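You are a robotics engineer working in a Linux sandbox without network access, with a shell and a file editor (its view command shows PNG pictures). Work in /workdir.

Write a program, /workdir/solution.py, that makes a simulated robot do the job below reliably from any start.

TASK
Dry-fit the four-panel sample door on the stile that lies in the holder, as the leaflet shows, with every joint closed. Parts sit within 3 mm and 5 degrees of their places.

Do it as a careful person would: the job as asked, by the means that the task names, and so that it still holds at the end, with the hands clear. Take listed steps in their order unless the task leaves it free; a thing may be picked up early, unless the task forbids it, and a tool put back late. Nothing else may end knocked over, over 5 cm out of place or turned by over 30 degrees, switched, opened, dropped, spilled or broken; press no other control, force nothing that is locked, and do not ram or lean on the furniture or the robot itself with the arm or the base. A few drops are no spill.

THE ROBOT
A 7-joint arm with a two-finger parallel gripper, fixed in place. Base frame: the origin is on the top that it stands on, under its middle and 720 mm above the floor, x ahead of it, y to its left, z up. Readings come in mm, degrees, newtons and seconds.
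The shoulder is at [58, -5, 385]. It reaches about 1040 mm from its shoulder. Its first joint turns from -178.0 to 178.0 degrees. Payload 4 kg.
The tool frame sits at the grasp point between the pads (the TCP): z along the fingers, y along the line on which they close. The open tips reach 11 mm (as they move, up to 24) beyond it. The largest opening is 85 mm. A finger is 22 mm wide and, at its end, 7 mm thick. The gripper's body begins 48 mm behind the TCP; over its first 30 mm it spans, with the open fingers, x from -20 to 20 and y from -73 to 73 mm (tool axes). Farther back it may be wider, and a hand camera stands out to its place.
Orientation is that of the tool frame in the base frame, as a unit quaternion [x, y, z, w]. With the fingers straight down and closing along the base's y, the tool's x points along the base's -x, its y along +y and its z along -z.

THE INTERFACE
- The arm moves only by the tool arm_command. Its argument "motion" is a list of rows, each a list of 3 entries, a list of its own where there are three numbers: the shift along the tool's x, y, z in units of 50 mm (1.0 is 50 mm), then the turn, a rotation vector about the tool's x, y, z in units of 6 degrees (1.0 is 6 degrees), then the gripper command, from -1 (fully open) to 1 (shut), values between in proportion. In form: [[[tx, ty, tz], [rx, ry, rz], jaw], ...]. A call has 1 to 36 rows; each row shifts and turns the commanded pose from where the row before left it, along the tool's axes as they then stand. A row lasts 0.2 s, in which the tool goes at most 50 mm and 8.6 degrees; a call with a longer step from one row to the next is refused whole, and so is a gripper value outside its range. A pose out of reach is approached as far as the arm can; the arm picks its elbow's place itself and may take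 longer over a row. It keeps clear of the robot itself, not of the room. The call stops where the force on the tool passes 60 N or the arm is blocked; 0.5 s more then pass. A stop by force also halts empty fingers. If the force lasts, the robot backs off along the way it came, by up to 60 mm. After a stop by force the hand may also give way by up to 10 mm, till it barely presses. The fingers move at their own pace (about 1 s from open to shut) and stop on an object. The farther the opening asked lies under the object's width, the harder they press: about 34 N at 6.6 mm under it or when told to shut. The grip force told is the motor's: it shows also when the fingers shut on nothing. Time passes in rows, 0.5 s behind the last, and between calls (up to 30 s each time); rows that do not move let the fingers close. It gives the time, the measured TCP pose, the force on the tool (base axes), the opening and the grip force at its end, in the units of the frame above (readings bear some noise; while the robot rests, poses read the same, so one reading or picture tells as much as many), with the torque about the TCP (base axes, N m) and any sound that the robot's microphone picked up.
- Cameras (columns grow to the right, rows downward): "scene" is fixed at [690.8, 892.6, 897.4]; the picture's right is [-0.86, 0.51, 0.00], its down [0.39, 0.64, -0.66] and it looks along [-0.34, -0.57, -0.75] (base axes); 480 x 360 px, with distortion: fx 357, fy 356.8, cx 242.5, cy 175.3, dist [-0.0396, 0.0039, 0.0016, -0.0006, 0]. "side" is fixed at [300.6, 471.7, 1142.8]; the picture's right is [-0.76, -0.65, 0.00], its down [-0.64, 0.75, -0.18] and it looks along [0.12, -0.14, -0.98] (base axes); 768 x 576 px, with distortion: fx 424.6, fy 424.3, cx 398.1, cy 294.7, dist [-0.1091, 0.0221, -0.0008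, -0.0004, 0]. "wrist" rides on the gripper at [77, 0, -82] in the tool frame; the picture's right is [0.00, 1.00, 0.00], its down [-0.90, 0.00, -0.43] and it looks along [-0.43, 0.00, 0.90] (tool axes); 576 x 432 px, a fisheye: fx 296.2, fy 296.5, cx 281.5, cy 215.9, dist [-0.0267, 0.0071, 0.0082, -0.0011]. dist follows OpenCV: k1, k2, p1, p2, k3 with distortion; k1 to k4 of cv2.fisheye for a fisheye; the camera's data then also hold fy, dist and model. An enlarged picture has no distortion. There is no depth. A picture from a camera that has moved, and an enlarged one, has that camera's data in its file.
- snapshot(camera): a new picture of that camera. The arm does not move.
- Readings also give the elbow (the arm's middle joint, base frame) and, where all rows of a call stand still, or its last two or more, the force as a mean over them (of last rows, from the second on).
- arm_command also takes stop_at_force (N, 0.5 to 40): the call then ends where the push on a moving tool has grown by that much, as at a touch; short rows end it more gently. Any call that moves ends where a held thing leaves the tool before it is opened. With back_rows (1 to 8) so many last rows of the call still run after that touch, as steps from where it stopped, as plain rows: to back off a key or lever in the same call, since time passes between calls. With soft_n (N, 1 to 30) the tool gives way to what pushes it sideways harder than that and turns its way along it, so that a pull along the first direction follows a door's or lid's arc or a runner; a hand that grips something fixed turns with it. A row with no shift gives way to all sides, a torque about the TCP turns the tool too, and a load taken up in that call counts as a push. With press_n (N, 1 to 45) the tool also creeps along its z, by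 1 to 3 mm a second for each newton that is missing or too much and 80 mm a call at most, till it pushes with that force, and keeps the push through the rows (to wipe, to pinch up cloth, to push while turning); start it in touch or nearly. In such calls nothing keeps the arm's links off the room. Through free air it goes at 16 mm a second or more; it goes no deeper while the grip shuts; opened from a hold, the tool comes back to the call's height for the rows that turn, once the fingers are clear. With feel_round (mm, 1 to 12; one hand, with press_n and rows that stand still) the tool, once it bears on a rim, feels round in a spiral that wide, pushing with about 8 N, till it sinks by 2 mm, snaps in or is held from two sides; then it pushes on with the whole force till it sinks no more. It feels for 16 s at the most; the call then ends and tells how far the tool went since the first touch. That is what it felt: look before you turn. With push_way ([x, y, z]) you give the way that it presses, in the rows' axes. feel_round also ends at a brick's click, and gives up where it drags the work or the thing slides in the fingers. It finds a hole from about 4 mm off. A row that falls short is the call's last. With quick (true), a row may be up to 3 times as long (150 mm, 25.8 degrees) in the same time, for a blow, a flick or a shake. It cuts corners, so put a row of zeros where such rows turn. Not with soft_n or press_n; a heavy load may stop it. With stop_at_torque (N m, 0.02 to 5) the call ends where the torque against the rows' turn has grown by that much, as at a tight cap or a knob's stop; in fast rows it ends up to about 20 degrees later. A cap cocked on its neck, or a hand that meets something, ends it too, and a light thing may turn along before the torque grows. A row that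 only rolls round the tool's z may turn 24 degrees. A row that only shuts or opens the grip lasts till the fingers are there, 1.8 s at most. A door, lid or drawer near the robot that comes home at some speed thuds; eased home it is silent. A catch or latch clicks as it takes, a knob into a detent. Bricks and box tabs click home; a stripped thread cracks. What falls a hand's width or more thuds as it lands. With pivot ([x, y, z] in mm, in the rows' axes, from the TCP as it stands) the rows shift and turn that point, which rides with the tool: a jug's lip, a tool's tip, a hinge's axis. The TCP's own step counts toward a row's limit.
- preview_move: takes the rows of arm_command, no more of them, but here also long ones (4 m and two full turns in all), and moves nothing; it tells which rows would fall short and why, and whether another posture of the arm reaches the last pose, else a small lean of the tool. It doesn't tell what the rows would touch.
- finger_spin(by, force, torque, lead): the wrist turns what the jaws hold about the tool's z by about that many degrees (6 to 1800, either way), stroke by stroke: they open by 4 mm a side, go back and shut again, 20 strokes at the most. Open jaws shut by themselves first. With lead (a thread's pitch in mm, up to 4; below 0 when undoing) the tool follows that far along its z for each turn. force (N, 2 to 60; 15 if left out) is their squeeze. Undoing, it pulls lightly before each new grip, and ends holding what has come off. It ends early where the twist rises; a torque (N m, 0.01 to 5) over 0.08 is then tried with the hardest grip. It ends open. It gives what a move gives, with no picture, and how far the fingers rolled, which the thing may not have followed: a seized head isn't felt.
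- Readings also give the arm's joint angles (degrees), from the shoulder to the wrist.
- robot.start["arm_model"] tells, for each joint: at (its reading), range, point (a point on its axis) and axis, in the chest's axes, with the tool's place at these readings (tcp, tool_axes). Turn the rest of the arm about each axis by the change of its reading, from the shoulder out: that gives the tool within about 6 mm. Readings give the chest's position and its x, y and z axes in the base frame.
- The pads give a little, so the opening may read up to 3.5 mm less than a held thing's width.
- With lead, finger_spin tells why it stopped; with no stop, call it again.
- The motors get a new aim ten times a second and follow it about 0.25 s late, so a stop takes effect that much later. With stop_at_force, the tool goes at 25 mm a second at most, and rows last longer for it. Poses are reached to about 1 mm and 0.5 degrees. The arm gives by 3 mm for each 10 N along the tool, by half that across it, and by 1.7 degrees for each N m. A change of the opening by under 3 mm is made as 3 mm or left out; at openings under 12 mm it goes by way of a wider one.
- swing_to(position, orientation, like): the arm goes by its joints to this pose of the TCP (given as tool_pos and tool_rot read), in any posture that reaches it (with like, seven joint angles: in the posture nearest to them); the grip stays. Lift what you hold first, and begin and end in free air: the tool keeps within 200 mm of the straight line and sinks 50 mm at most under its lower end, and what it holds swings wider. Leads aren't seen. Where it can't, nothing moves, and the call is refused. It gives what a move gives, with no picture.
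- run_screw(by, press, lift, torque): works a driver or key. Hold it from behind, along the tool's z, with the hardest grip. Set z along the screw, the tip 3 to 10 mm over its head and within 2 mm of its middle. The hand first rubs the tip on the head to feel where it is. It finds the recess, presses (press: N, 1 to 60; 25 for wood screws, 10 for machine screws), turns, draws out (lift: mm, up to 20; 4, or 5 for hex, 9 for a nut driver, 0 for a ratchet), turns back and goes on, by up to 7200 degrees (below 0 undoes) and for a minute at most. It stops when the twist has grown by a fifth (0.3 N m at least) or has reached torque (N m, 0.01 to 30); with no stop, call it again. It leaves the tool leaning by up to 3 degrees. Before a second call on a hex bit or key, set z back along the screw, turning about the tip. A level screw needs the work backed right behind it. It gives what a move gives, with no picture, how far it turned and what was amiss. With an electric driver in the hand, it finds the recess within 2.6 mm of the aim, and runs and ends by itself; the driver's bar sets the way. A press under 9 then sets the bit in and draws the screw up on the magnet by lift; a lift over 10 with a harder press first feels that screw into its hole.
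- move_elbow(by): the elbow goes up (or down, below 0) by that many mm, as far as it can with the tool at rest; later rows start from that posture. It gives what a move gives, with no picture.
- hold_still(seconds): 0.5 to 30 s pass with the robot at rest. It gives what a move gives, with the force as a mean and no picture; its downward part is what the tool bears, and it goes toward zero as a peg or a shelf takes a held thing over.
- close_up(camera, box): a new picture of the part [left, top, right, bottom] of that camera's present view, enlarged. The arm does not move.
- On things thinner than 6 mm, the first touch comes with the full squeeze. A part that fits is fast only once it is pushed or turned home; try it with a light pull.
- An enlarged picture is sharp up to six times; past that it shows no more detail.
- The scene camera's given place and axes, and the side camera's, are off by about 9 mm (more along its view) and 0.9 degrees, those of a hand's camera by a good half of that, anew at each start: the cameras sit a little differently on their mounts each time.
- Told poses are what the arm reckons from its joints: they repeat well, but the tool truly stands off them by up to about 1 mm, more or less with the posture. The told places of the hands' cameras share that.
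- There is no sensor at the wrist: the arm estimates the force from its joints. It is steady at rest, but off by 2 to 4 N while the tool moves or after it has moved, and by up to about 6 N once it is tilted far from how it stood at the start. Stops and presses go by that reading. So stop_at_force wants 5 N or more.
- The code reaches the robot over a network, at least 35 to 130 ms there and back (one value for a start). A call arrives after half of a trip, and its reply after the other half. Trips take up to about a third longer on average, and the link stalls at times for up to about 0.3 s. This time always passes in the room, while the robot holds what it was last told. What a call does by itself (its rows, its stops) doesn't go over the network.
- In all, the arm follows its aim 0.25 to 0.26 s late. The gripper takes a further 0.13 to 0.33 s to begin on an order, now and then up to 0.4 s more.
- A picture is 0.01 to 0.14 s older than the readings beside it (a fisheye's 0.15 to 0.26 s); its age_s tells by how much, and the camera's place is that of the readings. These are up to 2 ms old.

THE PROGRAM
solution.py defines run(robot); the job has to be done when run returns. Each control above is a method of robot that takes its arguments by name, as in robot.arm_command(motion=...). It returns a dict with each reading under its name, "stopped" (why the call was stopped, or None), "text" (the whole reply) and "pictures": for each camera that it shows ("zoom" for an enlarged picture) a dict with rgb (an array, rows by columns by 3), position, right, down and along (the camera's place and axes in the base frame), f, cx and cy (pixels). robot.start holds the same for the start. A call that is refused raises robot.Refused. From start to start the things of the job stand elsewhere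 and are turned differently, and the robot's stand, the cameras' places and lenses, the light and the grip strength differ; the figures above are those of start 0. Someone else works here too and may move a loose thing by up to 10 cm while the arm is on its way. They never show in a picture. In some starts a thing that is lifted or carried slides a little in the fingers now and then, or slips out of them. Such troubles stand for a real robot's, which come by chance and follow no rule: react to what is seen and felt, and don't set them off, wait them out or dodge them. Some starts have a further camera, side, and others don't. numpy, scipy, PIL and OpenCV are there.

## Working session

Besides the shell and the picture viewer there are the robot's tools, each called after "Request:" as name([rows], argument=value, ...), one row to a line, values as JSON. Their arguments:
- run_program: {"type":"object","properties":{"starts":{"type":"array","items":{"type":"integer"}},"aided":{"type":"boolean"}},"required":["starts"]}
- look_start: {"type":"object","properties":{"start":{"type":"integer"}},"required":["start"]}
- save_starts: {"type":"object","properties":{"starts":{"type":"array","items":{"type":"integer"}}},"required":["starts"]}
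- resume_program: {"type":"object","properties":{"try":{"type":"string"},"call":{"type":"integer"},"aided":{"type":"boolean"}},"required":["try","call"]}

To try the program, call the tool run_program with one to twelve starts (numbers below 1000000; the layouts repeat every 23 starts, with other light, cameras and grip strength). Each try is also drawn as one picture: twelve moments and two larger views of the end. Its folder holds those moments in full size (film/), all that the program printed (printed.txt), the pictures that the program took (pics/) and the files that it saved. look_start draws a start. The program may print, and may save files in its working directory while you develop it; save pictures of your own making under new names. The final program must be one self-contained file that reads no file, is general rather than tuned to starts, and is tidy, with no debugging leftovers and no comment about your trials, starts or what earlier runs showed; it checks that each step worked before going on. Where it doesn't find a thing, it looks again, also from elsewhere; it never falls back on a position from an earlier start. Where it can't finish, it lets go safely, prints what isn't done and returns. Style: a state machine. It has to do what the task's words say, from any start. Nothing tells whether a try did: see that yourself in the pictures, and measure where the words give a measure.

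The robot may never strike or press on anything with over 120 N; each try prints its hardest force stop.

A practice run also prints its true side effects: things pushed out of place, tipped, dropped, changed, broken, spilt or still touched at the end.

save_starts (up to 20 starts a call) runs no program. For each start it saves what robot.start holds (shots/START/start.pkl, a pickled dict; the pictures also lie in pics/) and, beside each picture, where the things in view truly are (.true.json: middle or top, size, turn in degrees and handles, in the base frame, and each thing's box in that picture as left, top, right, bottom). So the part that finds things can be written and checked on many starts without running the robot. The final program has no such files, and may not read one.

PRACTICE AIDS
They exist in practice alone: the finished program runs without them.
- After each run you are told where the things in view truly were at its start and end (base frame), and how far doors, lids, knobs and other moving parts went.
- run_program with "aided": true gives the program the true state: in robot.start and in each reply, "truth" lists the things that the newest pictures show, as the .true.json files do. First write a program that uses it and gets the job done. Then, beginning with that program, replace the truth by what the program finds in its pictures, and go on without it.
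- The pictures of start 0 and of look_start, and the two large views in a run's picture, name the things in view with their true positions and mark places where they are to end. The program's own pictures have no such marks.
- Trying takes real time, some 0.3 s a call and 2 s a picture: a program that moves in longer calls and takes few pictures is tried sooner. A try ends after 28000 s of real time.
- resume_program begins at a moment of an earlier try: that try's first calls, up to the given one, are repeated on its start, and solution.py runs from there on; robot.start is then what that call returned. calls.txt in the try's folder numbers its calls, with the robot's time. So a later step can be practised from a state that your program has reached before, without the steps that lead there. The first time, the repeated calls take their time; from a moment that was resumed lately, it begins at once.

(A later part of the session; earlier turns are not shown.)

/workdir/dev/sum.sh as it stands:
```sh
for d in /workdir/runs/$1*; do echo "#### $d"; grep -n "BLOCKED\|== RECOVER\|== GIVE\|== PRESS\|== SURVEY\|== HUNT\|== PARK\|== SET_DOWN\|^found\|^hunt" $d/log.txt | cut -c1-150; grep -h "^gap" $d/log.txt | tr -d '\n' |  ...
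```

```bash
cd /workdir; sh dev/sum.sh 023; grep -h "^scene\|^elbow\|higher end" runs/023*/log.txt | cut -c1-170| sed 's/  */ /g'
```

```text
#### /workdir/runs/023_start0
11:== SURVEY  38.7 [39.7, 5.6, 36.4, 131.8, -7.5, 44.9, -52.5]
177:BLOCKED at [ -0.66  -0.73 145.91  -0.85   1.22  -0.14] 148.0 [ 0.19 -1.24  2.74]
200:BLOCKED at [ -1.45  -0.18 146.54  -0.29   1.5   -0.22] 148.0 [-0.04 -0.14  2.96]
222:BLOCKED at [  0.02   1.8  147.68   0.29  -0.     0.24] 148.0 [ 0.89  0.98 10.37]
 [-1.09 -1.11] [-1.06 -1.  ] [-0.73 -0.65] [0.76 0.73] [0.27 0.11] [-0.2   0.18] [-0.2  -0.29] [0.59 0.52] [0.66 0.54] [1.18 0.56]
The door is fitted, with every joint closed.
#### /workdir/runs/023_start2
56:== SURVEY  267.8 [-36.3, 4.2, 42.6, 133.5, -6.1, 44.4, -53.6]
263:BLOCKED at [  0.17   0.5  146.69   0.19  -0.7    0.01] 148.0 [1.28 0.39 9.17]
 [-0.68 -0.81] [-0.82 -0.86] [-0.57 -0.67] [0.49 0.34] [0.28 0.15] [-0.67 -0.94] [-0.56 -0.05] [0.59 0.67] [0.33 0.13] [ 1.04 -0.26]
The door is fitted, with every joint closed.
elbow 118.80098380574873 [50.6, 33.0, -18.1, 89.2, -0.1, 57.3, 79.4] None [-0.15 -0.33 -0.09 -0.12 0.01 0.08]
scene coarse 0.9220102134549006 2460
scene [ 0.31 2.63 -17.72 0.15 -1.81 -0.79] 0.868547793632203 6122
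 higher end -0.87 [ -0.66 -0.73 145.91 -0.85 1.22 -0.14]
 higher end 0.03 [ -1.45 -0.18 146.54 -0.29 1.5 -0.22]
 higher end -2.94 [ 0.16 -1.04 144.81 0.12 -0.25 0.23]
 higher end -3.01 [ 0.55 -0.14 144.72 0.04 -0.19 0.38]
elbow 32.50647369973308 [59.7, 59.2, 14.9, 54.1, -4.3, 80.3, -143.9] None [-0.26 0.16 -0.2 0.08 0.05 -0.09]
 higher end -3.0 [-0.18 0.06 82.45 0.05 0.06 0.23]
 higher end -3.74 [ 0.38 -0.39 73.52 -0.04 0.25 0.19]
 higher end -3.32 [ 0.26 -0.55 81.92 -0.14 0.19 0.07]
 higher end -3.72 [-0.28 -0.02 73.56 -0.03 0.16 0.1 ]
 higher end -3.68 [-0.18 0.2 59.78 -0.25 0.04 -0.24]
elbow 28.849233069685397 [71.7, 60.7, 23.0, 41.8, -21.0, 80.8, -136.0] None [-0.32 -0.76 0.02 0.19 -0.07 0.28]
 higher end -2.97 [ 0.01 0.28 60.03 0.25 -0.35 -0.29]
elbow 30.898755277542136 [35.8, 29.6, -15.0, 79.9, -7.7, 84.2, 131.6] None [ 0.3 -0.25 0.15 -0.04 -0.19 0.24]
elbow 26.508028870294197 [69.5, 28.2, 28.1, 78.7, -5.2, 82.5, -129.5] None [ 0.12 -0.15 0.09 0.04 -0.06 0.27]
 higher end -3.02 [-0.66 0.08 20.72 0. -0.15 0. ]
 higher end -3.04 [ 0.05 0.37 12.6 0.09 -0.18 0.01]
elbow 119.95015831545732 [-15.5, 21.0, -27.8, 111.1, -0.2, 48.2, 79.4] None [ 0.25 -0.2 -0.11 -0.11 -0.01 0.33]
scene coarse 0.9162854651552601 1823
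scene [ 4.61 6.46 -2. 0. 0.01 0. ] 0.9558881240381409 6421
 higher end -3.32 [ -0.62 0.5 144.43 0.22 -0.25 -0.15]
elbow 41.425982507848744 [40.7, 60.4, 18.0, 46.8, 0.9, 100.4, -147.4] None [-0.35 -0.22 0.52 0.09 0.38 0.29]
 higher end -3.28 [ 0.38 0.18 144.5 0.12 -0.15 -0.14]
elbow 25.418701685174028 [-29.8, 27.3, -20.0, 102.7, -2.6, 68.1, 146.6] None [ 0.46 -0.24 0.03 -0.04 0.24 -0.08]
elbow 53.99957636855788 [10.7, 47.9, 19.7, 80.7, -4.0, 63.7, -130.4] None [ 0.46 -0.28 -0.23 0.04 0.15 0.01]
elbow 180.01013087252454 [-80.9, 50.8, -103.3, 132.4, 50.7, 88.1, 174.5] None [-0.05 0.4 -0.21 0.13 0.19 0.36]
 higher end -3.17 [ 0.11 0.31 82.08 0.47 0.25 -0.46]
 higher end -3.39 [-0.33 -0.2 74.04 0.1 0.08 -0.47]
elbow 136.13463506232824 [-115.0, 12.5, -33.2, 124.4, -19.1, 64.8, 137.4] None [ 0.59 -0.15 -0.2 -0.08 0.17 -0.2 ]
 higher end -3.41 [-0.07 -0.34 81.98 0.03 -0.08 -0.09]
 higher end -3.84 [-0.4 0.71 73.58 0.17 -0.06 -0.08]
 higher end -4.37 [-0.03 0.03 59.09 -0.08 -0.04 -0.03]
 higher end -3.21 [ 0.05 -0.18 60.06 -0.13 -0.16 -0.06]
 higher end -4.06 [-0.57 0.15 20.14 0.17 -0.03 -0.16]
 higher end -3.52 [ 0.17 -0.14 12.66 0.02 -0.03 -0.17]
elbow 29.371018649267285 [-17.2, 32.5, 23.4, 78.4, -14.6, 101.7, -3.6] None [-0.03 0.13 0.02 -0.32 0. 0.02]
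```

```bash
cd /workdir && wc -l src/*.py && cat build.sh && ls runs | tail -20 && sed -n 1,70p runs/023_start2/log.txt | cut -c1-220
```

```text
   322 src/a_geom.py
   241 src/b_vision.py
   255 src/c_survey.py
   183 src/d_arm.py
   294 src/e_bench.py
   118 src/f_plan.py
    76 src/g_steer.py
   529 src/h_job.py
  2018 total
cd /workdir; cat src/[a-z]_*.py dev/note.py "$@" > solution.py; python3 -m pyflakes solution.py 2>/dev/null; python3 -c "import solution"
018_start11
018_start2
018_start3
018_start4
018_start5
018_start6
018_start7
018_start8
018_start9
019_start1
019_start4
020_start1
020_start4
021_start0
021_start2
021_start3
021_start5
022_start0
023_start0
023_start2
== FIND_DOOR  0.0 [-16.0, 28.1, 28.5, 80.3, -13.4, 75.0, -135.0]
== CALIBRATE  15.2 [-18.6, 6.2, -37.3, 102.9, 15.8, 76.2, -111.4]
   fit [-5.35 -1.15 -9.36 -0.1   0.11 -1.46] sup [0.01 0.99 0.92 0.99 0.95 0.98] seen [ 15. 131. 108. 101.  64.  81.] score 0.9 #1
   fit [-4.17  2.68 -8.3  -0.21  0.35 -1.54] sup [0.99 1.   1.   1.   1.   1.  ] seen [ 11. 155.  78. 133.  35.  81.] score 1.0 #2
elbow 119.95015831545732 [-15.5, 21.0, -27.8, 111.1, -0.2, 48.2, 79.4] None [ 0.25 -0.2  -0.11 -0.11 -0.01  0.33]
   fit [-8.12 -2.79 -8.5   0.31  0.11 -1.42] sup [0.97 1.   1.   1.   1.   1.  ] seen [ 12. 140. 115. 107.  67.  76.] score 1.0 #3
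   fit [-5.98  3.43 -9.61 -0.2   0.39 -1.48] sup [1. 1. 1. 1. 1. 1.] seen [ 12. 154.  48. 118.  34.  97.] score 1.0 #4
   fit [ 3.34  2.94 -2.34 -0.42  0.37 -1.1 ] sup [0.77 0.99 0.99 1.   0.99 1.  ] seen [ 12. 147. 159.  64.  82.  75.] score 0.97 #5
   fit [ 5.5  -4.94 -8.03  0.14 -0.35 -1.46] sup [1. 1. 1. 1. 1. 1.] seen [  9. 149.   8. 145.  10.  85.] score 1.0 #6
mount [  4.11   1.41 -10.89   0.54  -0.12   0.11] door [307.16 -67.96  31.99  -0.     0.01  44.88] 11.533391457962873
== FIND_DOOR  39.5 [-39.1, 5.7, 38.9, 132.0, -7.6, 45.1, -52.3]
== CALIBRATE  62.2 [2.8, 2.3, -0.9, 100.3, 0.3, 85.1, 0.0]
   fit [  7.2   -7.06 -10.    -0.13  -0.14   0.39] sup [0.99 1.   1.   1.   1.   1.  ] seen [ 14. 148. 116. 115.  70.  85.] score 1.0 #7
   fit [ 0.35 -1.99 -8.67 -0.21  0.18 -0.06] sup [0.99 1.   1.   1.   1.   1.  ] seen [ 11. 166.  89. 142.  38.  82.] score 1.0 #8
   fit [-4.08 -7.62 -8.71  0.28  0.27 -0.03] sup [0.93 1.   1.   1.   1.   1.  ] seen [ 12. 145. 118. 112.  69.  77.] score 0.99 #9
   fit [-1.97 -1.12 -8.97 -0.18  0.27  0.02] sup [1. 1. 1. 1. 1. 1.] seen [ 12. 147.  42. 116.  31.  95.] score 1.0 #10
   fit [-14.79  -2.09  -2.68  -0.3   -0.17  -0.08] sup [1.   0.82 0.82 0.82 0.69 0.69] seen [ 12. 166. 179.  75.  85.  78.] score 0.84 #11
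   fit [ 9.01 -9.84 -7.5   0.49 -0.18  0.02] sup [1.   1.   1.   1.   1.   0.99] seen [  9. 136.  11. 124.  11.  76.] score 1.0 #12
mount [  4.82   0.94 -10.29   0.42  -0.21   0.14] door [306.59 -68.12  31.93   0.     0.01  44.84] 59.5659292876851
== FIND_DOOR  84.8 [-41.4, 4.2, 38.1, 133.4, -6.2, 44.5, -53.0]
== CALIBRATE  107.5 [2.2, 2.2, -1.4, 100.4, 0.2, 85.1, 0.0]
   fit [  6.26  -5.58 -10.61  -0.11  -0.14   0.06] sup [0.99 1.   1.   1.   1.   1.  ] seen [ 14. 146. 121. 113.  70.  84.] score 1.0 #13
   fit [ 0.29 -2.16 -8.49 -0.21  0.14 -0.09] sup [0.99 1.   1.   1.   1.   1.  ] seen [ 11. 164.  87. 140.  37.  82.] score 1.0 #14
   fit [-4.06 -8.11 -8.6   0.29  0.29 -0.04] sup [0.96 1.   1.   1.   1.   1.  ] seen [ 12. 144. 117. 111.  69.  77.] score 1.0 #15
   fit [-2.09 -1.45 -8.76 -0.19  0.27  0.02] sup [1. 1. 1. 1. 1. 1.] seen [ 12. 147.  41. 116.  31.  95.] score 1.0 #16
   fit [-14.92  -2.6   -2.69  -0.26  -0.14  -0.12] sup [1.   0.82 0.82 0.82 0.69 0.69] seen [ 12. 165. 179.  74.  85.  78.] score 0.84 #17
   fit [ 1.89 -9.95 -8.12  0.11 -0.01  0.05] sup [0.58 0.9  0.63 0.92 0.64 0.84] seen [  9. 144.  11. 133.  11.  78.] score 0.89 #18
mount [ 4.17  0.65 -9.5   0.25 -0.15  0.1 ] door [305.33 -68.41  31.82  -0.     0.01  44.87] 55.39884241292615
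== FIND_DOOR  130.3 [-39.8, 4.0, 39.4, 133.5, -5.9, 44.5, -53.9]
== CALIBRATE  153.0 [3.1, 2.7, -0.4, 100.1, 0.1, 85.4, -0.2]
   fit [  7.39  -5.73 -10.27  -0.11  -0.15   0.08] sup [0.98 1.   1.   1.   1.   0.99] seen [ 14. 148. 118. 114.  71.  85.] score 0.99 #19
   fit [ 0.25 -1.73 -8.52 -0.21  0.17 -0.08] sup [0.99 1.   1.   1.   1.   1.  ] seen [ 11. 165.  91. 141.  38.  82.] score 1.0 #20
   fit [-4.01 -7.65 -8.49  0.27  0.3  -0.02] sup [0.99 1.   1.   1.   1.   1.  ] seen [ 12. 145. 118. 112.  69.  77.] score 1.0 #21
   fit [-1.96 -1.22 -9.13 -0.2   0.29 -0.  ] sup [1. 1. 1. 1. 1. 1.] seen [ 12. 147.  42. 116.  31.  96.] score 1.0 #22
   fit [ 7.81  0.03 -4.51  0.13 -0.15 -0.06] sup [1. 1. 1. 1. 1. 1.] seen [ 13. 138. 149.  62.  80.  73.] score 1.0 #23
   fit [  2.35 -10.21  -8.55   0.14   0.02  -0.  ] sup [0.58 0.9  0.63 0.92 0.64 0.84] seen [  9. 144.  11. 134.  11.  78.] score 0.89 #24
mount [  3.97   0.94 -10.32   0.43  -0.03   0.14] door [306.56 -68.23  31.86  -0.    -0.01  44.86] 13.25535416796318
== FIND_DOOR  175.9 [-38.3, 4.2, 40.9, 133.4, -5.9, 44.6, -53.8]
== CALIBRATE  199.1 [3.6, 2.3, 0.0, 100.4, 0.3, 85.1, -0.3]
   fit [ 6.32 -5.93 -9.93 -0.12 -0.1   0.05] sup [0.99 1.   1.   1.   1.   1.  ] seen [ 14. 146. 121. 112.  70.  84.] score 1.0 #25
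   fit [ 0.05 -1.99 -8.69 -0.2   0.19 -0.07] sup [1. 1. 1. 1. 1. 1.] seen [ 11. 164.  87. 140.  37.  82.] score 1.0 #26
   fit [-4.43 -7.42 -8.44  0.28  0.33 -0.05] sup [0.98 1.   1.   1.   1.   1.  ] seen [ 12. 143. 116. 110.  69.  76.] score 1.0 #27
   fit [-2.23 -1.19 -8.98 -0.2   0.28  0.  ] sup [1. 1. 1. 1. 1. 1.] seen [ 12. 147.  41. 116.  31.  95.] score 1.0 #28
   fit [ 7.46  0.02 -4.62  0.11 -0.16 -0.05] sup [1. 1. 1. 1. 1. 1.] seen [ 13. 141. 152.  63.  81.  74.] score 1.0 #29
   fit [  1.6  -10.12  -8.48   0.15   0.04  -0.02] sup [0.58 0.92 0.63 0.93 0.64 0.86] seen [  9. 146.  11. 135.  11.  78.] score 0.91 #30
mount [  3.61   0.86 -10.15   0.36   0.03   0.19] door [306.29 -68.25  31.91  -0.    -0.    44.81] 12.776910847546135
== FIND_DOOR  221.8 [-38.8, 4.3, 40.5, 133.4, -6.3, 44.6, -53.3]
== CALIBRATE  245.3 [3.8, 2.4, 0.1, 100.2, 0.4, 85.3, -0.3]
   fit [ 5.2  -5.75 -9.57 -0.12 -0.11  0.07] sup [0.99 1.   1.   1.   1.   1.  ] seen [ 14. 145. 123. 112.  70.  84.] score 1.0 #31
   fit [-1.43 -1.58 -8.   -0.23  0.19 -0.1 ] sup [1. 1. 1. 1. 1. 1.] seen [ 11. 161.  83. 137.  37.  82.] score 1.0 #32
   fit [-5.84 -7.33 -8.67  0.3   0.27 -0.04] sup [0.93 1.   1.   1.   1.   1.  ] seen [ 12. 142. 116. 109.  69.  76.] score 0.99 #33
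   fit [-4.3   0.36 -9.74 -0.18  0.27 -0.06] sup [1. 1. 1. 1. 1. 1.] seen [ 12. 149.  41. 118.  31.  96.] score 1.0 #34
   fit [ 6.03  0.02 -4.27  0.18 -0.12 -0.04] sup [1. 1. 1. 1. 1. 1.] seen [ 12. 140. 151.  63.  80.  74.] score 1.0 #35
   fit [  7.06 -10.4   -7.06   0.37  -0.23  -0.11] sup [1. 1. 1. 1. 1. 1.] seen [  9. 140.  11. 130.  11.  77.] score 1.0 #36
mount [  3.88   0.37 -10.44   0.38   0.03   0.2 ] door [306.73 -68.02  31.96   0.02   0.01  44.76] 1.7406370228738066
== SURVEY  267.8 [-36.3, 4.2, 42.6, 133.5, -6.1, 44.4, -53.6]
survey #37
place [(0.7, array([0.68, 0.83])), (0.58, array([0.64, 0.48])), (0.0, array([0., 0.]))]
slots [[0.84, 0.62, 0.95], [0.97, 0.65, 0.78], [0.81, 0.89, 0.77]]
place [(0.77, array([0.88, 0.73])), (0.77, array([0.88, 0.74])), (0.78, array([0.9 , 0.74]))]
slots [[0.86, 0.48, 0.91, 0.55], [0.44, 0.84, 0.5, 0.94], [0.86, 0.48, 0.91, 0.55], [0.44, 0.84, 0.5, 0.94]]
place [(1.0, array([0.97, 1.  ]))]
place [(0.97, array([0.84, 0.98])), (0.66, array([0.44, 0.65])), (0.3, array([0.44, 0.18])), (0.62, array([0.52, 0.6 ]))]
place [(0.96, array([0.9 , 0.96])), (0.62, array([0.47, 0.64]))]
[('wide rail (step 2)', [-54.6, -218.2, 104.1, -0.1, 0.2, 52.6]), ('lock rail (step 2)', [104.1, -338.0, 104.9, 0.4, -0.2, 53.0]), ('narrow rail (step 2)', [24.8, -278.0, 104.3, 0.0, -0.1, 52.7]), ('short panel (step 3)'
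scene coarse 0.9162854651552601 1823
scene [ 4.61  6.46 -2.    0.    0.01  0.  ] 0.9558881240381409 6421
== CHOOSE  288.2 [7.2, 27.4, -17.0, 73.5, 9.6, 68.6, -6.9]
== APPROACH narrow rail (step 2) 288.2 [7.2, 27.4, -17.0, 73.5, 9.6, 68.6, -6.9]
plan 2.0 [   0.    0.   58. -118.  118.   19.] 0 aside 0 short 0 seat [435.  59. 122.   0.   0.  45.] tilts 17.980006887088894 18.01566398007328
```

```bash
cd /workdir && cat src/a_geom.py src/b_vision.py
```

```text
import collections
import dataclasses
import enum
import functools
import itertools

import cv2
import numpy as np
from scipy.ndimage import gaussian_filter
from scipy.optimize import least_squares, linear_sum_assignment
from scipy.spatial import ConvexHull, cKDTree
from scipy.spatial.transform import Rotation


# ----------------------------------------------------------------------------
# Rigid poses: 4 x 4 matrices, in millimetres and degrees
# ----------------------------------------------------------------------------

def pose_of(position=(0, 0, 0), turn=(0, 0, 0)):
    """The pose with this position and rotation vector."""
    pose = np.eye(4)
    pose[:3, :3] = Rotation.from_rotvec(np.radians(turn)).as_matrix()
    pose[:3, 3] = position
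    return pose


def shift(x=0.0, y=0.0, z=0.0):
    return pose_of((x, y, z))


def spin(x=0.0, y=0.0, z=0.0):
    return pose_of(turn=(x, y, z))


def twist_of(pose):
    """Position and rotation vector of a pose, as six numbers."""
    return np.r_[pose[:3, 3], np.degrees(Rotation.from_matrix(pose[:3, :3]).as_rotvec())]


def from_twist(twist):
    return pose_of(twist[:3], twist[3:])


def inverse(pose):
    return np.linalg.inv(pose)


def between(a, b):
    """The twist that takes pose a to pose b, in the axes of a."""
    return twist_of(inverse(a) @ b)


def apply(pose, points):
    return np.asarray(points, float) @ pose[:3, :3].T + pose[:3, 3]


def yaw_of(pose):
    return np.degrees(np.arctan2(pose[1, 0], pose[0, 0]))


def wrap(angle):
    return (angle + 180.0) % 360.0 - 180.0


def norm(vectors):
    return np.linalg.norm(vectors, axis=-1)


def raised(pose, by):
    return shift(z=by) @ pose


def at_height(pose, z):
    return raised(pose, z - pose[2, 3])


def tilt_of(tool):
    """How far the fingers are from pointing straight down."""
    return np.degrees(np.arccos(np.clip(-tool[2, 2], -1, 1)))


def withdrawn(tool, by):
    """The tool moved back as nearly upward as keeps the fingers in their planes."""
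    way = np.array([0, 0, 1]) - tool[2, 1] * tool[:3, 1]
    return shift(*(by * way / norm(way))) @ tool


def hand_down(yaw, lean=0.0):
    """Fingers down, camera toward yaw; a positive lean tips the hand away from its camera."""
    return spin(z=yaw) @ spin(y=-lean) @ spin(x=180)


# ----------------------------------------------------------------------------
# Shapes: unions of convex solids. Every part has x along the door, y through
# it and z up, about its own middle.
# ----------------------------------------------------------------------------

class Shape:
    """Convex solids, each given by its corners, with sample points along the outer edges."""

    def __init__(self, solids, spacing=2.0):
        self.solids, planes = solids, []
        for corners in solids:
            faces = ConvexHull(corners).equations
            planes.append(faces[np.unique(faces.round(4) + 0.0, axis=0, return_index=True)[1]])
        self.planes = np.vstack(planes)
        self.starts = np.cumsum([0] + [len(p) for p in planes[:-1]])
        self.low, self.high = np.vstack(solids).min(0), np.vstack(solids).max(0)
        edges = []
        for corners, faces in zip(solids, planes):
            on = np.abs(corners @ faces[:, :3].T + faces[:, 3]) < 1e-3
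            for i, j in itertools.combinations(range(len(corners)), 2):
                if (on[i] & on[j]).sum() == 2:
                    edges.append(self.edge(corners[i], corners[j], faces[on[i] & on[j], :3], spacing))
        self.points, self.tangents, self.faces = map(np.concatenate, zip(*edges))
        self.lines = np.repeat(np.arange(len(edges)), [len(e[0]) for e in edges])

    def edge(self, a, b, faces, spacing):
        """Points, tangents and face normals where this edge is not buried in another solid."""
        count = round(norm(b - a) / spacing - 0.4)
        points = a + (b - a) * (np.arange(count)[:, None] + 0.5) / max(count, 1)
        for mix in ((1, -0.2), (-0.2, 1)):
            points = points[~self.holds(points + 0.05 * np.dot(mix, faces))]
        count = len(points)
        return points, np.tile((b - a) / norm(b - a), (count, 1)), np.tile(faces, (count, 1, 1))

    def distance(self, points):
        """About how far outside the solid each point lies; below zero inside."""
        heights = points @ self.planes[:, :3].T + self.planes[:, 3]
        return np.maximum.reduceat(heights, self.starts, axis=1).min(1)

    def holds(self, points):
        return self.distance(points) < 0

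    def hides(self, eye, points, margin):
        """Which points this solid hides from the eye (both in its own frame)."""
        heights = points @ self.planes[:, :3].T + self.planes[:, 3] - margin
        rates = (eye - points) @ self.planes[:, :3].T
        rates[np.abs(rates) < 1e-9] = 1e-9
        crossing = -heights / rates
        enters = np.maximum.reduceat(np.where(rates < 0, crossing, 0), self.starts, axis=1)
        leaves = np.minimum.reduceat(np.where(rates > 0, crossing, 1), self.starts, axis=1)
        return (leaves > enters).any(1)

    def above(self, z):
        """Keep only the edges above this height."""
        keep = self.points[:, 2] > z
        self.points, self.tangents = self.points[keep], self.tangents[keep]
        self.faces, self.lines = self.faces[keep], self.lines[keep]
        return self

    def corners(self):
        return box(*np.column_stack([self.low, self.high]).ravel())

    def nearby(self, points, within):
        """Those of the points that lie near its box."""
        return points[((points > self.low - within) & (points < self.high + within)).all(1)]

    def body(self, count):
        """Points strewn evenly through it."""
        points = np.random.default_rng(0).uniform(self.low, self.high, (8 * count, 3))
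        return points[self.holds(points)][:count]


def assembly(things, spacing=2.0):
    """One shape made of some (shape, pose) things."""
    return Shape([apply(pose, solid) for shape, pose in things for solid in shape.solids], spacing)


def clearance(shape, pose, things, most=10.0):
    """About how far a shape stays from the nearest of some (shape, pose) things."""
    for other, place in things:
        relative = inverse(place) @ pose
        for solid, points in ((other, apply(relative, shape.points)),
                              (shape, apply(inverse(relative), other.points[::2]))):
            most = solid.distance(solid.nearby(points, most)).min(initial=most)
        if most < 0:
            break
    return most


class Relief:
    """How high things stand over each place of the bench, with a margin round them."""

    CELL, HALF, MARGIN = 5.0, 1500.0, 15.0

    def __init__(self, things):
        heights = np.zeros((round(2 * self.HALF / self.CELL),) * 2, np.float32)
        solids = [apply(pose, solid) for shape, pose in things for solid in shape.solids]
        for solid in sorted(solids, key=lambda corners: corners[:, 2].max()):
            cv2.fillConvexPoly(heights, cv2.convexHull(self.cells(solid)), solid[:, 2].max())
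        self.heights = cv2.dilate(heights, np.ones((9, 9))) + self.MARGIN

    def cells(self, points):
        return np.rint((points[:, :2] + self.HALF) / self.CELL).astype(np.int32)

    def lift(self, points, floor=0.0):
        """By how much the points have to rise to pass over everything and over the floor."""
        columns, rows = self.cells(points).T
        return max(0.0, (np.maximum(self.heights[rows, columns], floor) - points[:, 2]).max())


def box(x0, x1, y0, y1, z0, z1):
    return np.array(list(itertools.product((x0, x1), (y0, y1), (z0, z1))), float)


def slab(length, width, z0, z1, x=0.0, y=0.0):
    return box(x - length / 2, x + length / 2, y - width / 2, y + width / 2, z0, z1)


def tenon(length, height, x=0.0):
    """A tongue with chamfered upper and lower ends."""
    half, cut = height / 2, 2 * CHAMFER
    return np.vstack([slab(length, TONGUE, LEAD_IN - half, half - LEAD_IN, x),
                      slab(length - cut, TONGUE - cut, -half, half, x)])


THICK = 26.0            # of stiles, rails and muntins
GROOVE = 7.6            # width of the grooves
GROOVE_DEPTH = 8.0
TONGUE = 7.0            # thickness of tenons and panel rims
CHAMFER = 1.25          # width of the chamfers on tenons and rims
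LEAD_IN = 2.1           # length of a tenon's chamfer
TENON = 24.3            # length of a rail's tenons
RAIL = 140.0            # a rail from shoulder to shoulder
STILE_LENGTH = 424.0
STILE_HEIGHT = 40.0
STILE_TOP = 52.0        # top of the stile in the holder
RAIL_WIDTH = {"wide": 60.0, "lock": 50.0, "narrow": 40.0}
RAIL_PLACE = {"wide": -170.0, "lock": -15.0, "narrow": 180.0}
BAY_WIDTH = {"short": 100.0, "long": 150.0}
BAY_PLACE = {"short": -90.0, "long": 85.0}
PANEL_HEIGHT = 70.5
MUNTIN_HEIGHT = 30.0
BLOCK_SLOTS = (-100, 0, 100)
STAND_SLOTS = (-90, -30, 30, 90)
SLOT_FLOOR, SLOT_TOP = 12.0, 20.0
HAND_CAMERA = (77.0, 0.0, -82.0)


def cheeks(length, height):
    return [slab(length, (THICK - GROOVE) / 2, -height / 2, height / 2, y=side * (THICK + GROOVE) / 4)
            for side in (-1, 1)]


def stile_shape():
    ends = [-STILE_LENGTH / 2, STILE_LENGTH / 2]
    ends[1:1] = [x + side * (RAIL_WIDTH[name] / 2 - 8.8)
                 for name, x in RAIL_PLACE.items() for side in (-1, 1)]
    tops = (20, -6, 12, -6, 12, -6, 20)
    core = [box(a, b, -GROOVE / 2, GROOVE / 2, -20, top) for a, b, top in zip(ends, ends[1:], tops)]
    return Shape(cheeks(STILE_LENGTH, STILE_HEIGHT) + core).above(6)


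def top_stile_shape():
    """The stile with its groove down."""
    run = STILE_LENGTH - 42
    plugs = [slab(21, GROOVE, -20, GROOVE_DEPTH - 20, side * (run + 21) / 2) for side in (-1, 1)]
    return Shape(cheeks(STILE_LENGTH, STILE_HEIGHT) + [slab(STILE_LENGTH, GROOVE, GROOVE_DEPTH - 20, 20)] + plugs)


def rail_shape(name):
    half = RAIL_WIDTH[name] / 2
    left = -half if name == "wide" else GROOVE_DEPTH - half
    right = half if name == "narrow" else half - GROOVE_DEPTH
    core = box(left, right, -GROOVE / 2, GROOVE / 2, -RAIL / 2, RAIL / 2)
    return Shape(cheeks(2 * half, RAIL) + [core, tenon(2 * half - 18, RAIL + 2 * TENON)])


def muntin_shape(bay):
    body, core = BAY_WIDTH[bay] - 2, MUNTIN_HEIGHT - 2 * GROOVE_DEPTH
    stubs = [tenon(7.0, core, side * (body + 7) / 2) for side in (-1, 1)]
    return Shape(cheeks(body, MUNTIN_HEIGHT) + [slab(body, GROOVE, -core / 2, core / 2)] + stubs)


def panel_shape(bay):
    def layer(inset, thickness):
        half = PANEL_HEIGHT / 2 - inset
        return slab(BAY_WIDTH[bay] + 14 - 2 * inset, thickness, -half, half)

    return Shape([np.vstack([layer(0, TONGUE - 2 * CHAMFER), layer(1.5, TONGUE)]),
                  np.vstack([layer(9.6, TONGUE), layer(21, 16)])])


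def finger_reach(opening):
    """How far the finger tips reach beyond the TCP."""
    return float(np.interp(opening, (0, 26, 50, 70, 85), (24, 23.5, 20.5, 16, 11)))


@functools.cache
def hand_shape(opening, with_camera=True):
    """The gripper with its camera in the tool frame, about as it takes up room."""
    half, tip = opening / 2, finger_reach(opening)
    knuckle = float(np.interp(opening, (0, 40, 85), (63, 67, 73)))
    solids = [slab(40, 76, -100, -48)]
    if with_camera:
        solids += [slab(76, 90, -330, -95), box(-50, -25, -18, 18, -120, -80),
                   box(66, 101, -18, 18, -110, -80), box(30, 88, -46, 46, -170, -135)]
    for side in (-1, 1):
        solids.append(slab(23, 10, tip - 40, tip, y=side * (half + 5)))
        solids.append(np.vstack([slab(38, 20, tip - 44, tip - 36, y=side * (half + 10)),
                                 slab(38, 60, -85, -62, y=side * (knuckle - 30))]))
    return Shape(solids, spacing=6.0)


STILE = stile_shape()
TOP_STILE = top_stile_shape()
RAILS = {name: rail_shape(name) for name in RAIL_WIDTH}
STANDING_RAILS = [(RAILS[name], shift(x, 0, (STILE_HEIGHT + RAIL) / 2)) for name, x in RAIL_PLACE.items()]
RAIL_TOPS = assembly(STANDING_RAILS).above(130)
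FRAME = assembly(STANDING_RAILS + [(STILE, np.eye(4))]).above(6)
MUNTINS = {bay: muntin_shape(bay) for bay in BAY_WIDTH}
PANELS = {bay: panel_shape(bay) for bay in BAY_WIDTH}
HOLDER = Shape([slab(470, 100, 0, 12)]
               + [slab(22, 67, 12, 36, x=s * 224) for s in (-1, 1)]
               + [slab(89, 20, 12, 36, x=s * 145.5, y=t * 23.5) for s in (-1, 1) for t in (-1, 1)])
BLOCK = Shape([slab(100, 270, 0, 34)])
STAND = Shape([slab(130, 220, 0, SLOT_FLOOR)]
              + [slab(130, 7, SLOT_FLOOR, SLOT_TOP, y=y + s * 8) for y in STAND_SLOTS for s in (-1, 1)])
LEAFLET = Shape([np.vstack([slab(420, 193, 0, 1), slab(420, 2, 264, 265, y=95.5)])], spacing=6.0)
ROBOT_PLATE = Shape([box(-95, 125, -122, 207, 0, 100)], spacing=6.0)
ROBOT_POSTS = Shape([slab(96, 96, 100, 440, x=60), slab(70, 70, 100, 900, -50, 165)], spacing=6.0)


# ----------------------------------------------------------------------------
# Vision: fitting the edges of known shapes to pictures
# ----------------------------------------------------------------------------

class View:
    """A picture with its lens, its pose and the solids that may block its sight."""

    def __init__(self, picture):
        self.rgb = np.asarray(picture["rgb"], np.float32)
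        axes = np.column_stack([picture["right"], picture["down"], picture["along"]])
        self.pose = self.told = pose_of(picture["position"], np.degrees(Rotation.from_matrix(axes).as_rotvec()))
        self.focal = np.array([picture["f"], picture.get("fy", picture["f"])], float)
        self.centre = np.array([picture["cx"], picture["cy"]], float)
        self.model, self.dist = picture.get("model"), picture.get("dist")
        self.size = np.array(self.rgb.shape[1::-1])
        self.hand = None
        self.blockers = []
        self.blurred = {}
        self.unblocked = None

    def project(self, points):
        """Pixels of points in the base frame; far outside for those out of sight."""
        p = apply(inverse(self.pose), points)
        flat = p[..., :2] / np.maximum(p[..., 2:], 1e-3)
        r = np.maximum(norm(flat), 1e-9)[..., None]
        if self.model == "fisheye":
            angle = np.arctan(r)
            flat = flat / r * angle * np.polyval([*self.dist[::-1], 1], angle ** 2)
        elif self.model == "radial":
            k1, k2, p1, p2, k3 = self.dist
            x, y, rr = flat[..., :1], flat[..., 1:], np.minimum(r * r, 4)
            flat = flat * np.polyval([k3, k2, k1, 1], rr) + np.concatenate(
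                [2 * p1 * x * y + p2 * (rr + 2 * x * x), p1 * (rr + 2 * y * y) + 2 * p2 * x * y], -1)
        return np.where(r < 2.2, flat * self.focal + self.centre, -1e4)

    def shows(self, pixels, margin=3):
        return ((pixels > margin) & (pixels < self.size - 1 - margin)).all(-1)

    def sees(self, points, blockers):
        seen = self.shows(self.project(points))
        for shape, pose, margin in blockers + self.blockers:
            local = inverse(pose)
            seen[seen] = ~shape.hides(apply(local, self.pose[:3, 3]), apply(local, points[seen]),
                                      margin)
        return seen

    def frame(self, points, margin):
        """The box for an enlarged picture that holds those of the points that are in sight."""
        pixels = self.project(points[self.sees(points, [])])
        if not len(pixels):
            return [0, 0, *self.size.tolist()]
        low, high = pixels.min(0) - margin, pixels.max(0) + margin
        half = np.clip((high - low) / 2, self.size[0] / 12, self.size / 2)
        middle = np.clip((low + high) / 2, half, self.size - half)
        return np.r_[middle - half, middle + half].round().tolist()

    def clear(self):
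        """The pixels that none of the blockers covers."""
        if self.unblocked is None:
            covered = np.zeros(self.rgb.shape[:2], np.uint8)
            for shape, pose, _ in self.blockers:
                for solid in shape.solids:
                    rim = (solid[:, None] + solid) / 2
                    pixels = self.project(apply(pose, rim.reshape(-1, 3)))
                    pixels = pixels[pixels[:, 0] > -1e3].astype(np.int32)
                    if len(pixels):
                        cv2.fillConvexPoly(covered, cv2.convexHull(pixels), 1)
            self.unblocked = cv2.dilate(covered, np.ones((13, 13))) == 0
        return self.unblocked

    def sample(self, pixels, blur):
        if blur not in self.blurred:
            self.blurred[blur] = cv2.GaussianBlur(self.rgb, (0, 0), blur)
        grid = pixels.reshape(len(pixels), -1, 2).astype(np.float32)
        colours = cv2.remap(self.blurred[blur], grid, None, cv2.INTER_LINEAR,
                            borderMode=cv2.BORDER_REPLICATE)
        return colours.reshape(*pixels.shape[:-1], 3)


class Probe:
    """What one picture shows across each visible edge point of a shape."""

    def __init__(self, view, shape, pose, others, reach, step=1):
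        points = apply(pose, shape.points)
        blockers = [(shape, pose, -0.05)] + [(s, p, 0.3) for s, p in others]
        eye = apply(inverse(pose), view.pose[:3, 3])
        fronts = (np.einsum("nij,nj->ni", shape.faces, eye - shape.points) > 0).sum(1)
        index = np.flatnonzero(fronts > 0)
        index = index[view.sees(points[index], blockers)]
        pixels = view.project(points[index])
        along = view.project(points[index] + shape.tangents[index] @ pose[:3, :3].T) - pixels
        depth = norm(points[index] - view.pose[:3, 3])
        facing = norm(along) * depth / view.focal[0]
        keep = (facing > 0.12) & ~self.crowded(pixels, along, depth, shape.lines[index])
        self.index, self.pixels = index[keep], pixels[keep]
        crease = np.sqrt(np.clip(1 - shape.faces[self.index].prod(1).sum(1), 0, 1))
        self.weight = np.minimum(facing[keep] * 1.5, 1) * np.where(fronts[self.index] == 1, 1.0, crease / 2)
        along = along[keep] / norm(along[keep])[:, None]
        self.normal = along[:, ::-1] * (1, -1)
        self.step, self.reach = step, reach
        local = shape.points[self.index]
        self.slopes = np.column_stack(
            [((view.project(apply(pose @ from_twist(0.02 * unit), local)) - self.pixels)
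              * self.normal).sum(1) for unit in np.eye(6)]) / (0.02 * step)
        self.offsets = np.zeros((len(local), 2 * reach + 1))
        self.peaks = self.offsets.copy()
        if len(local):
            self.find_peaks(view, along)

    @staticmethod
    def crowded(pixels, along, depth, lines):
        """Points that lie too close beside a nearer, parallel edge to be told from it."""
        hidden = np.zeros(len(pixels), bool)
        if len(pixels) > 1:
            unit = along / np.maximum(norm(along), 1e-6)[:, None]
            radius = max(4.0, 1.5 * np.percentile(norm(along), 90))
            i, j = cKDTree(pixels).query_pairs(radius, output_type="ndarray").T
            across = np.abs(((pixels[j] - pixels[i]) * unit[i, ::-1] * (1, -1)).sum(1))
            close = (lines[i] != lines[j]) & (across < 3) & (np.abs((unit[i] * unit[j]).sum(1)) > 0.95)
            close &= np.abs(depth[i] - depth[j]) > 3
            hidden[np.where(depth[i] > depth[j], i, j)[close]] = True
        return hidden

    def find_peaks(self, view, along):
        across = np.arange(-self.reach - 2, self.reach + 3) * self.step
        grid = (self.pixels[:, None, None] + across[:, None, None] * self.normal[:, None, None]
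                + np.array([-2, -1, 0, 1, 2])[:, None] * 1.2 * along[:, None, None])
        colours = view.sample(grid, 0.7 * self.step).mean(2)
        rise = norm(colours[:, 2:] - colours[:, :-2]) / 2
        left, mid, right = rise[:, :-2], rise[:, 1:-1], rise[:, 2:]
        strength = np.maximum(mid - 1.5, 0)
        strength *= (mid >= left) & (mid > right) & view.shows(grid[:, 2:-2, 2], 1)
        self.peaks = strength / (strength + 7)
        bend = np.minimum(left - 2 * mid + right, -1e-6)
        self.offsets = (np.arange(-self.reach, self.reach + 1)
                        + np.clip(0.5 * (left - right) / bend, -0.5, 0.5))

    def match(self, twist, width):
        """The offset and the worth of the best edge near where the twist puts each point."""
        worth = self.peaks * np.exp(-0.5 * ((self.offsets - (self.slopes @ twist)[:, None]) / width) ** 2)
        best = worth.argmax(1)[:, None]
        return (np.take_along_axis(self.offsets, best, 1)[:, 0],
                np.take_along_axis(worth, best, 1)[:, 0])


class Fit:
    """The pose of a shape that best explains its edges in some pictures.

    spread holds the expected error of the guess, as a twist about the pivot.
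    score is the share of the visible edges that were found, and support the
    same for the edges that fix each axis.
    """

    REACH = 30

    def __init__(self, views, shape, guess, spread, others=(), pivot=(0, 0, 0)):
        self.views, self.shape, self.others = views, shape, list(others)
        self.guess = self.pose = guess
        self.basis = np.diag(np.asarray(spread, float))
        self.basis[:3, 3:] = np.radians(np.cross(pivot, self.basis[3:, 3:])).T
        self.support, self.seen = np.zeros(6), np.zeros(6)
        self.covariance = self.basis @ self.basis.T
        self.count, self.score = 0, 0.0
        slopes = np.vstack([probe.slopes for probe in self.probes(1)]) @ self.basis
        if len(slopes) < 8:
            return
        travel = 2.5 * np.percentile(norm(slopes), 90)
        while travel > 3:
            step = int(np.ceil(travel / self.REACH))
            self.search(travel / step, step)
            travel = 5 * step * (step > 1)
        for widths in ((2.5, 2, 1.5, 1.2), (1.5, 1.2, 1.0), (1.0, 1.0)):
            self.refine(widths)

    def probes(self, reach, step=1):
        return [Probe(v, self.shape, self.pose, self.others, reach, step) for v in self.views]

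    def search(self, travel, step):
        """Scatter poses that move the edges by up to travel steps, then finer ones round the best."""
        probes = self.probes(self.REACH + 8, step)
        slopes = np.vstack([probe.slopes for probe in probes]) @ self.basis
        if len(slopes) < 8:
            return
        table = np.vstack([probe.peaks * probe.weight[:, None] for probe in probes])
        axes = np.linalg.eigh(slopes.T @ slopes)[1]
        unit = 1 / np.maximum(np.percentile(np.abs(slopes @ axes), 98, 0), 1e-6)
        telling = np.minimum(norm(slopes @ axes * unit), 1.5)
        table *= (telling / telling.mean())[:, None]
        thin = slice(None, None, len(slopes) // 500 + 1)
        slopes, table = slopes[thin].astype(np.float32), np.pad(table[thin], ((0, 0), (1, 1)))
        columns = np.arange(table.shape[1])
        off = np.linalg.solve(self.basis, between(self.guess, self.pose))
        random = np.random.default_rng(0)
        cloud, size = np.zeros((1, 6)), travel / 2
        for width, keep in ((travel / 6 + 1, 150), (travel / 12 + 1, 60), (1.5, 30), (1.1, 10), (0.9, 1)):
            soft = (table[:, None] * np.exp(-0.5 * ((columns[:, None] - columns) / width) ** 2)).max(2)
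            jumps = random.standard_t(3, (2400, 6)) * np.minimum(size * unit, 1.0)
            cloud = np.vstack([cloud, np.resize(cloud, jumps.shape) + jumps @ axes.T])
            column = np.clip(cloud.astype(np.float32) @ slopes.T + len(columns) / 2, 0, len(columns) - 1)
            score = soft[np.arange(len(soft)), column.astype(np.int16)].sum(1)
            score -= 0.4 * ((cloud + off) ** 2).sum(1)
            cloud, size = cloud[np.argsort(-score)[:keep]], 0.5 * width
        self.pose = self.pose @ from_twist(self.basis @ cloud[0])

    def refine(self, widths):
        probes = self.probes(7)
        slopes = np.vstack([p.slopes for p in probes])
        if not len(slopes):
            return
        share = np.concatenate([p.weight for p in probes])
        prior = inverse(self.basis @ self.basis.T)
        off, twist = between(self.guess, self.pose), np.zeros(6)
        for width in widths:
            offset, worth = map(np.concatenate, zip(*(p.match(twist, width) for p in probes)))
            weighted = slopes.T * worth * share / 1.5
            self.covariance = inverse(weighted @ slopes + prior)
            twist = self.covariance @ (weighted @ offset - prior @ off)
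        self.pose = self.pose @ from_twist(twist)
        found = worth > 0.2
        pull = (slopes / np.maximum(np.abs(slopes).max(0), 1e-9)) ** 2 * share[:, None]
        self.seen = pull.sum(0)
        self.support = found @ pull / np.maximum(self.seen, 1e-9)
        self.count, self.score = len(found), float(found @ share / share.sum())


def calibrate(sightings, stile):
    """How the hand camera sits on its mount, from (view, fit) pairs of the stile in the holder."""
    arm_error = np.diag([0.35, 0.35, 0.35, 0.05, 0.05, 0.05]) ** 2
    seen = [(view.told, inverse(view.pose) @ fit.pose,
             np.linalg.cholesky(inverse(fit.covariance + arm_error)).T) for view, fit in sightings]
    spread = np.array([4, 4, 6, 0.6, 0.6, 0.6, 30, 30, 0.4, 0.08, 0.05, 5])

    def errors(x):
        mount, pose = from_twist(x[:6]), stile @ from_twist(x[6:])
        return np.concatenate([w @ between(pose, told @ mount @ relative)
                               for told, relative, w in seen] + [x / spread])

    best = least_squares(errors, np.zeros(12), loss="soft_l1", f_scale=2.0)
    return from_twist(best.x[:6]), stile @ from_twist(best.x[6:]), float(np.abs(best.fun).max())
```

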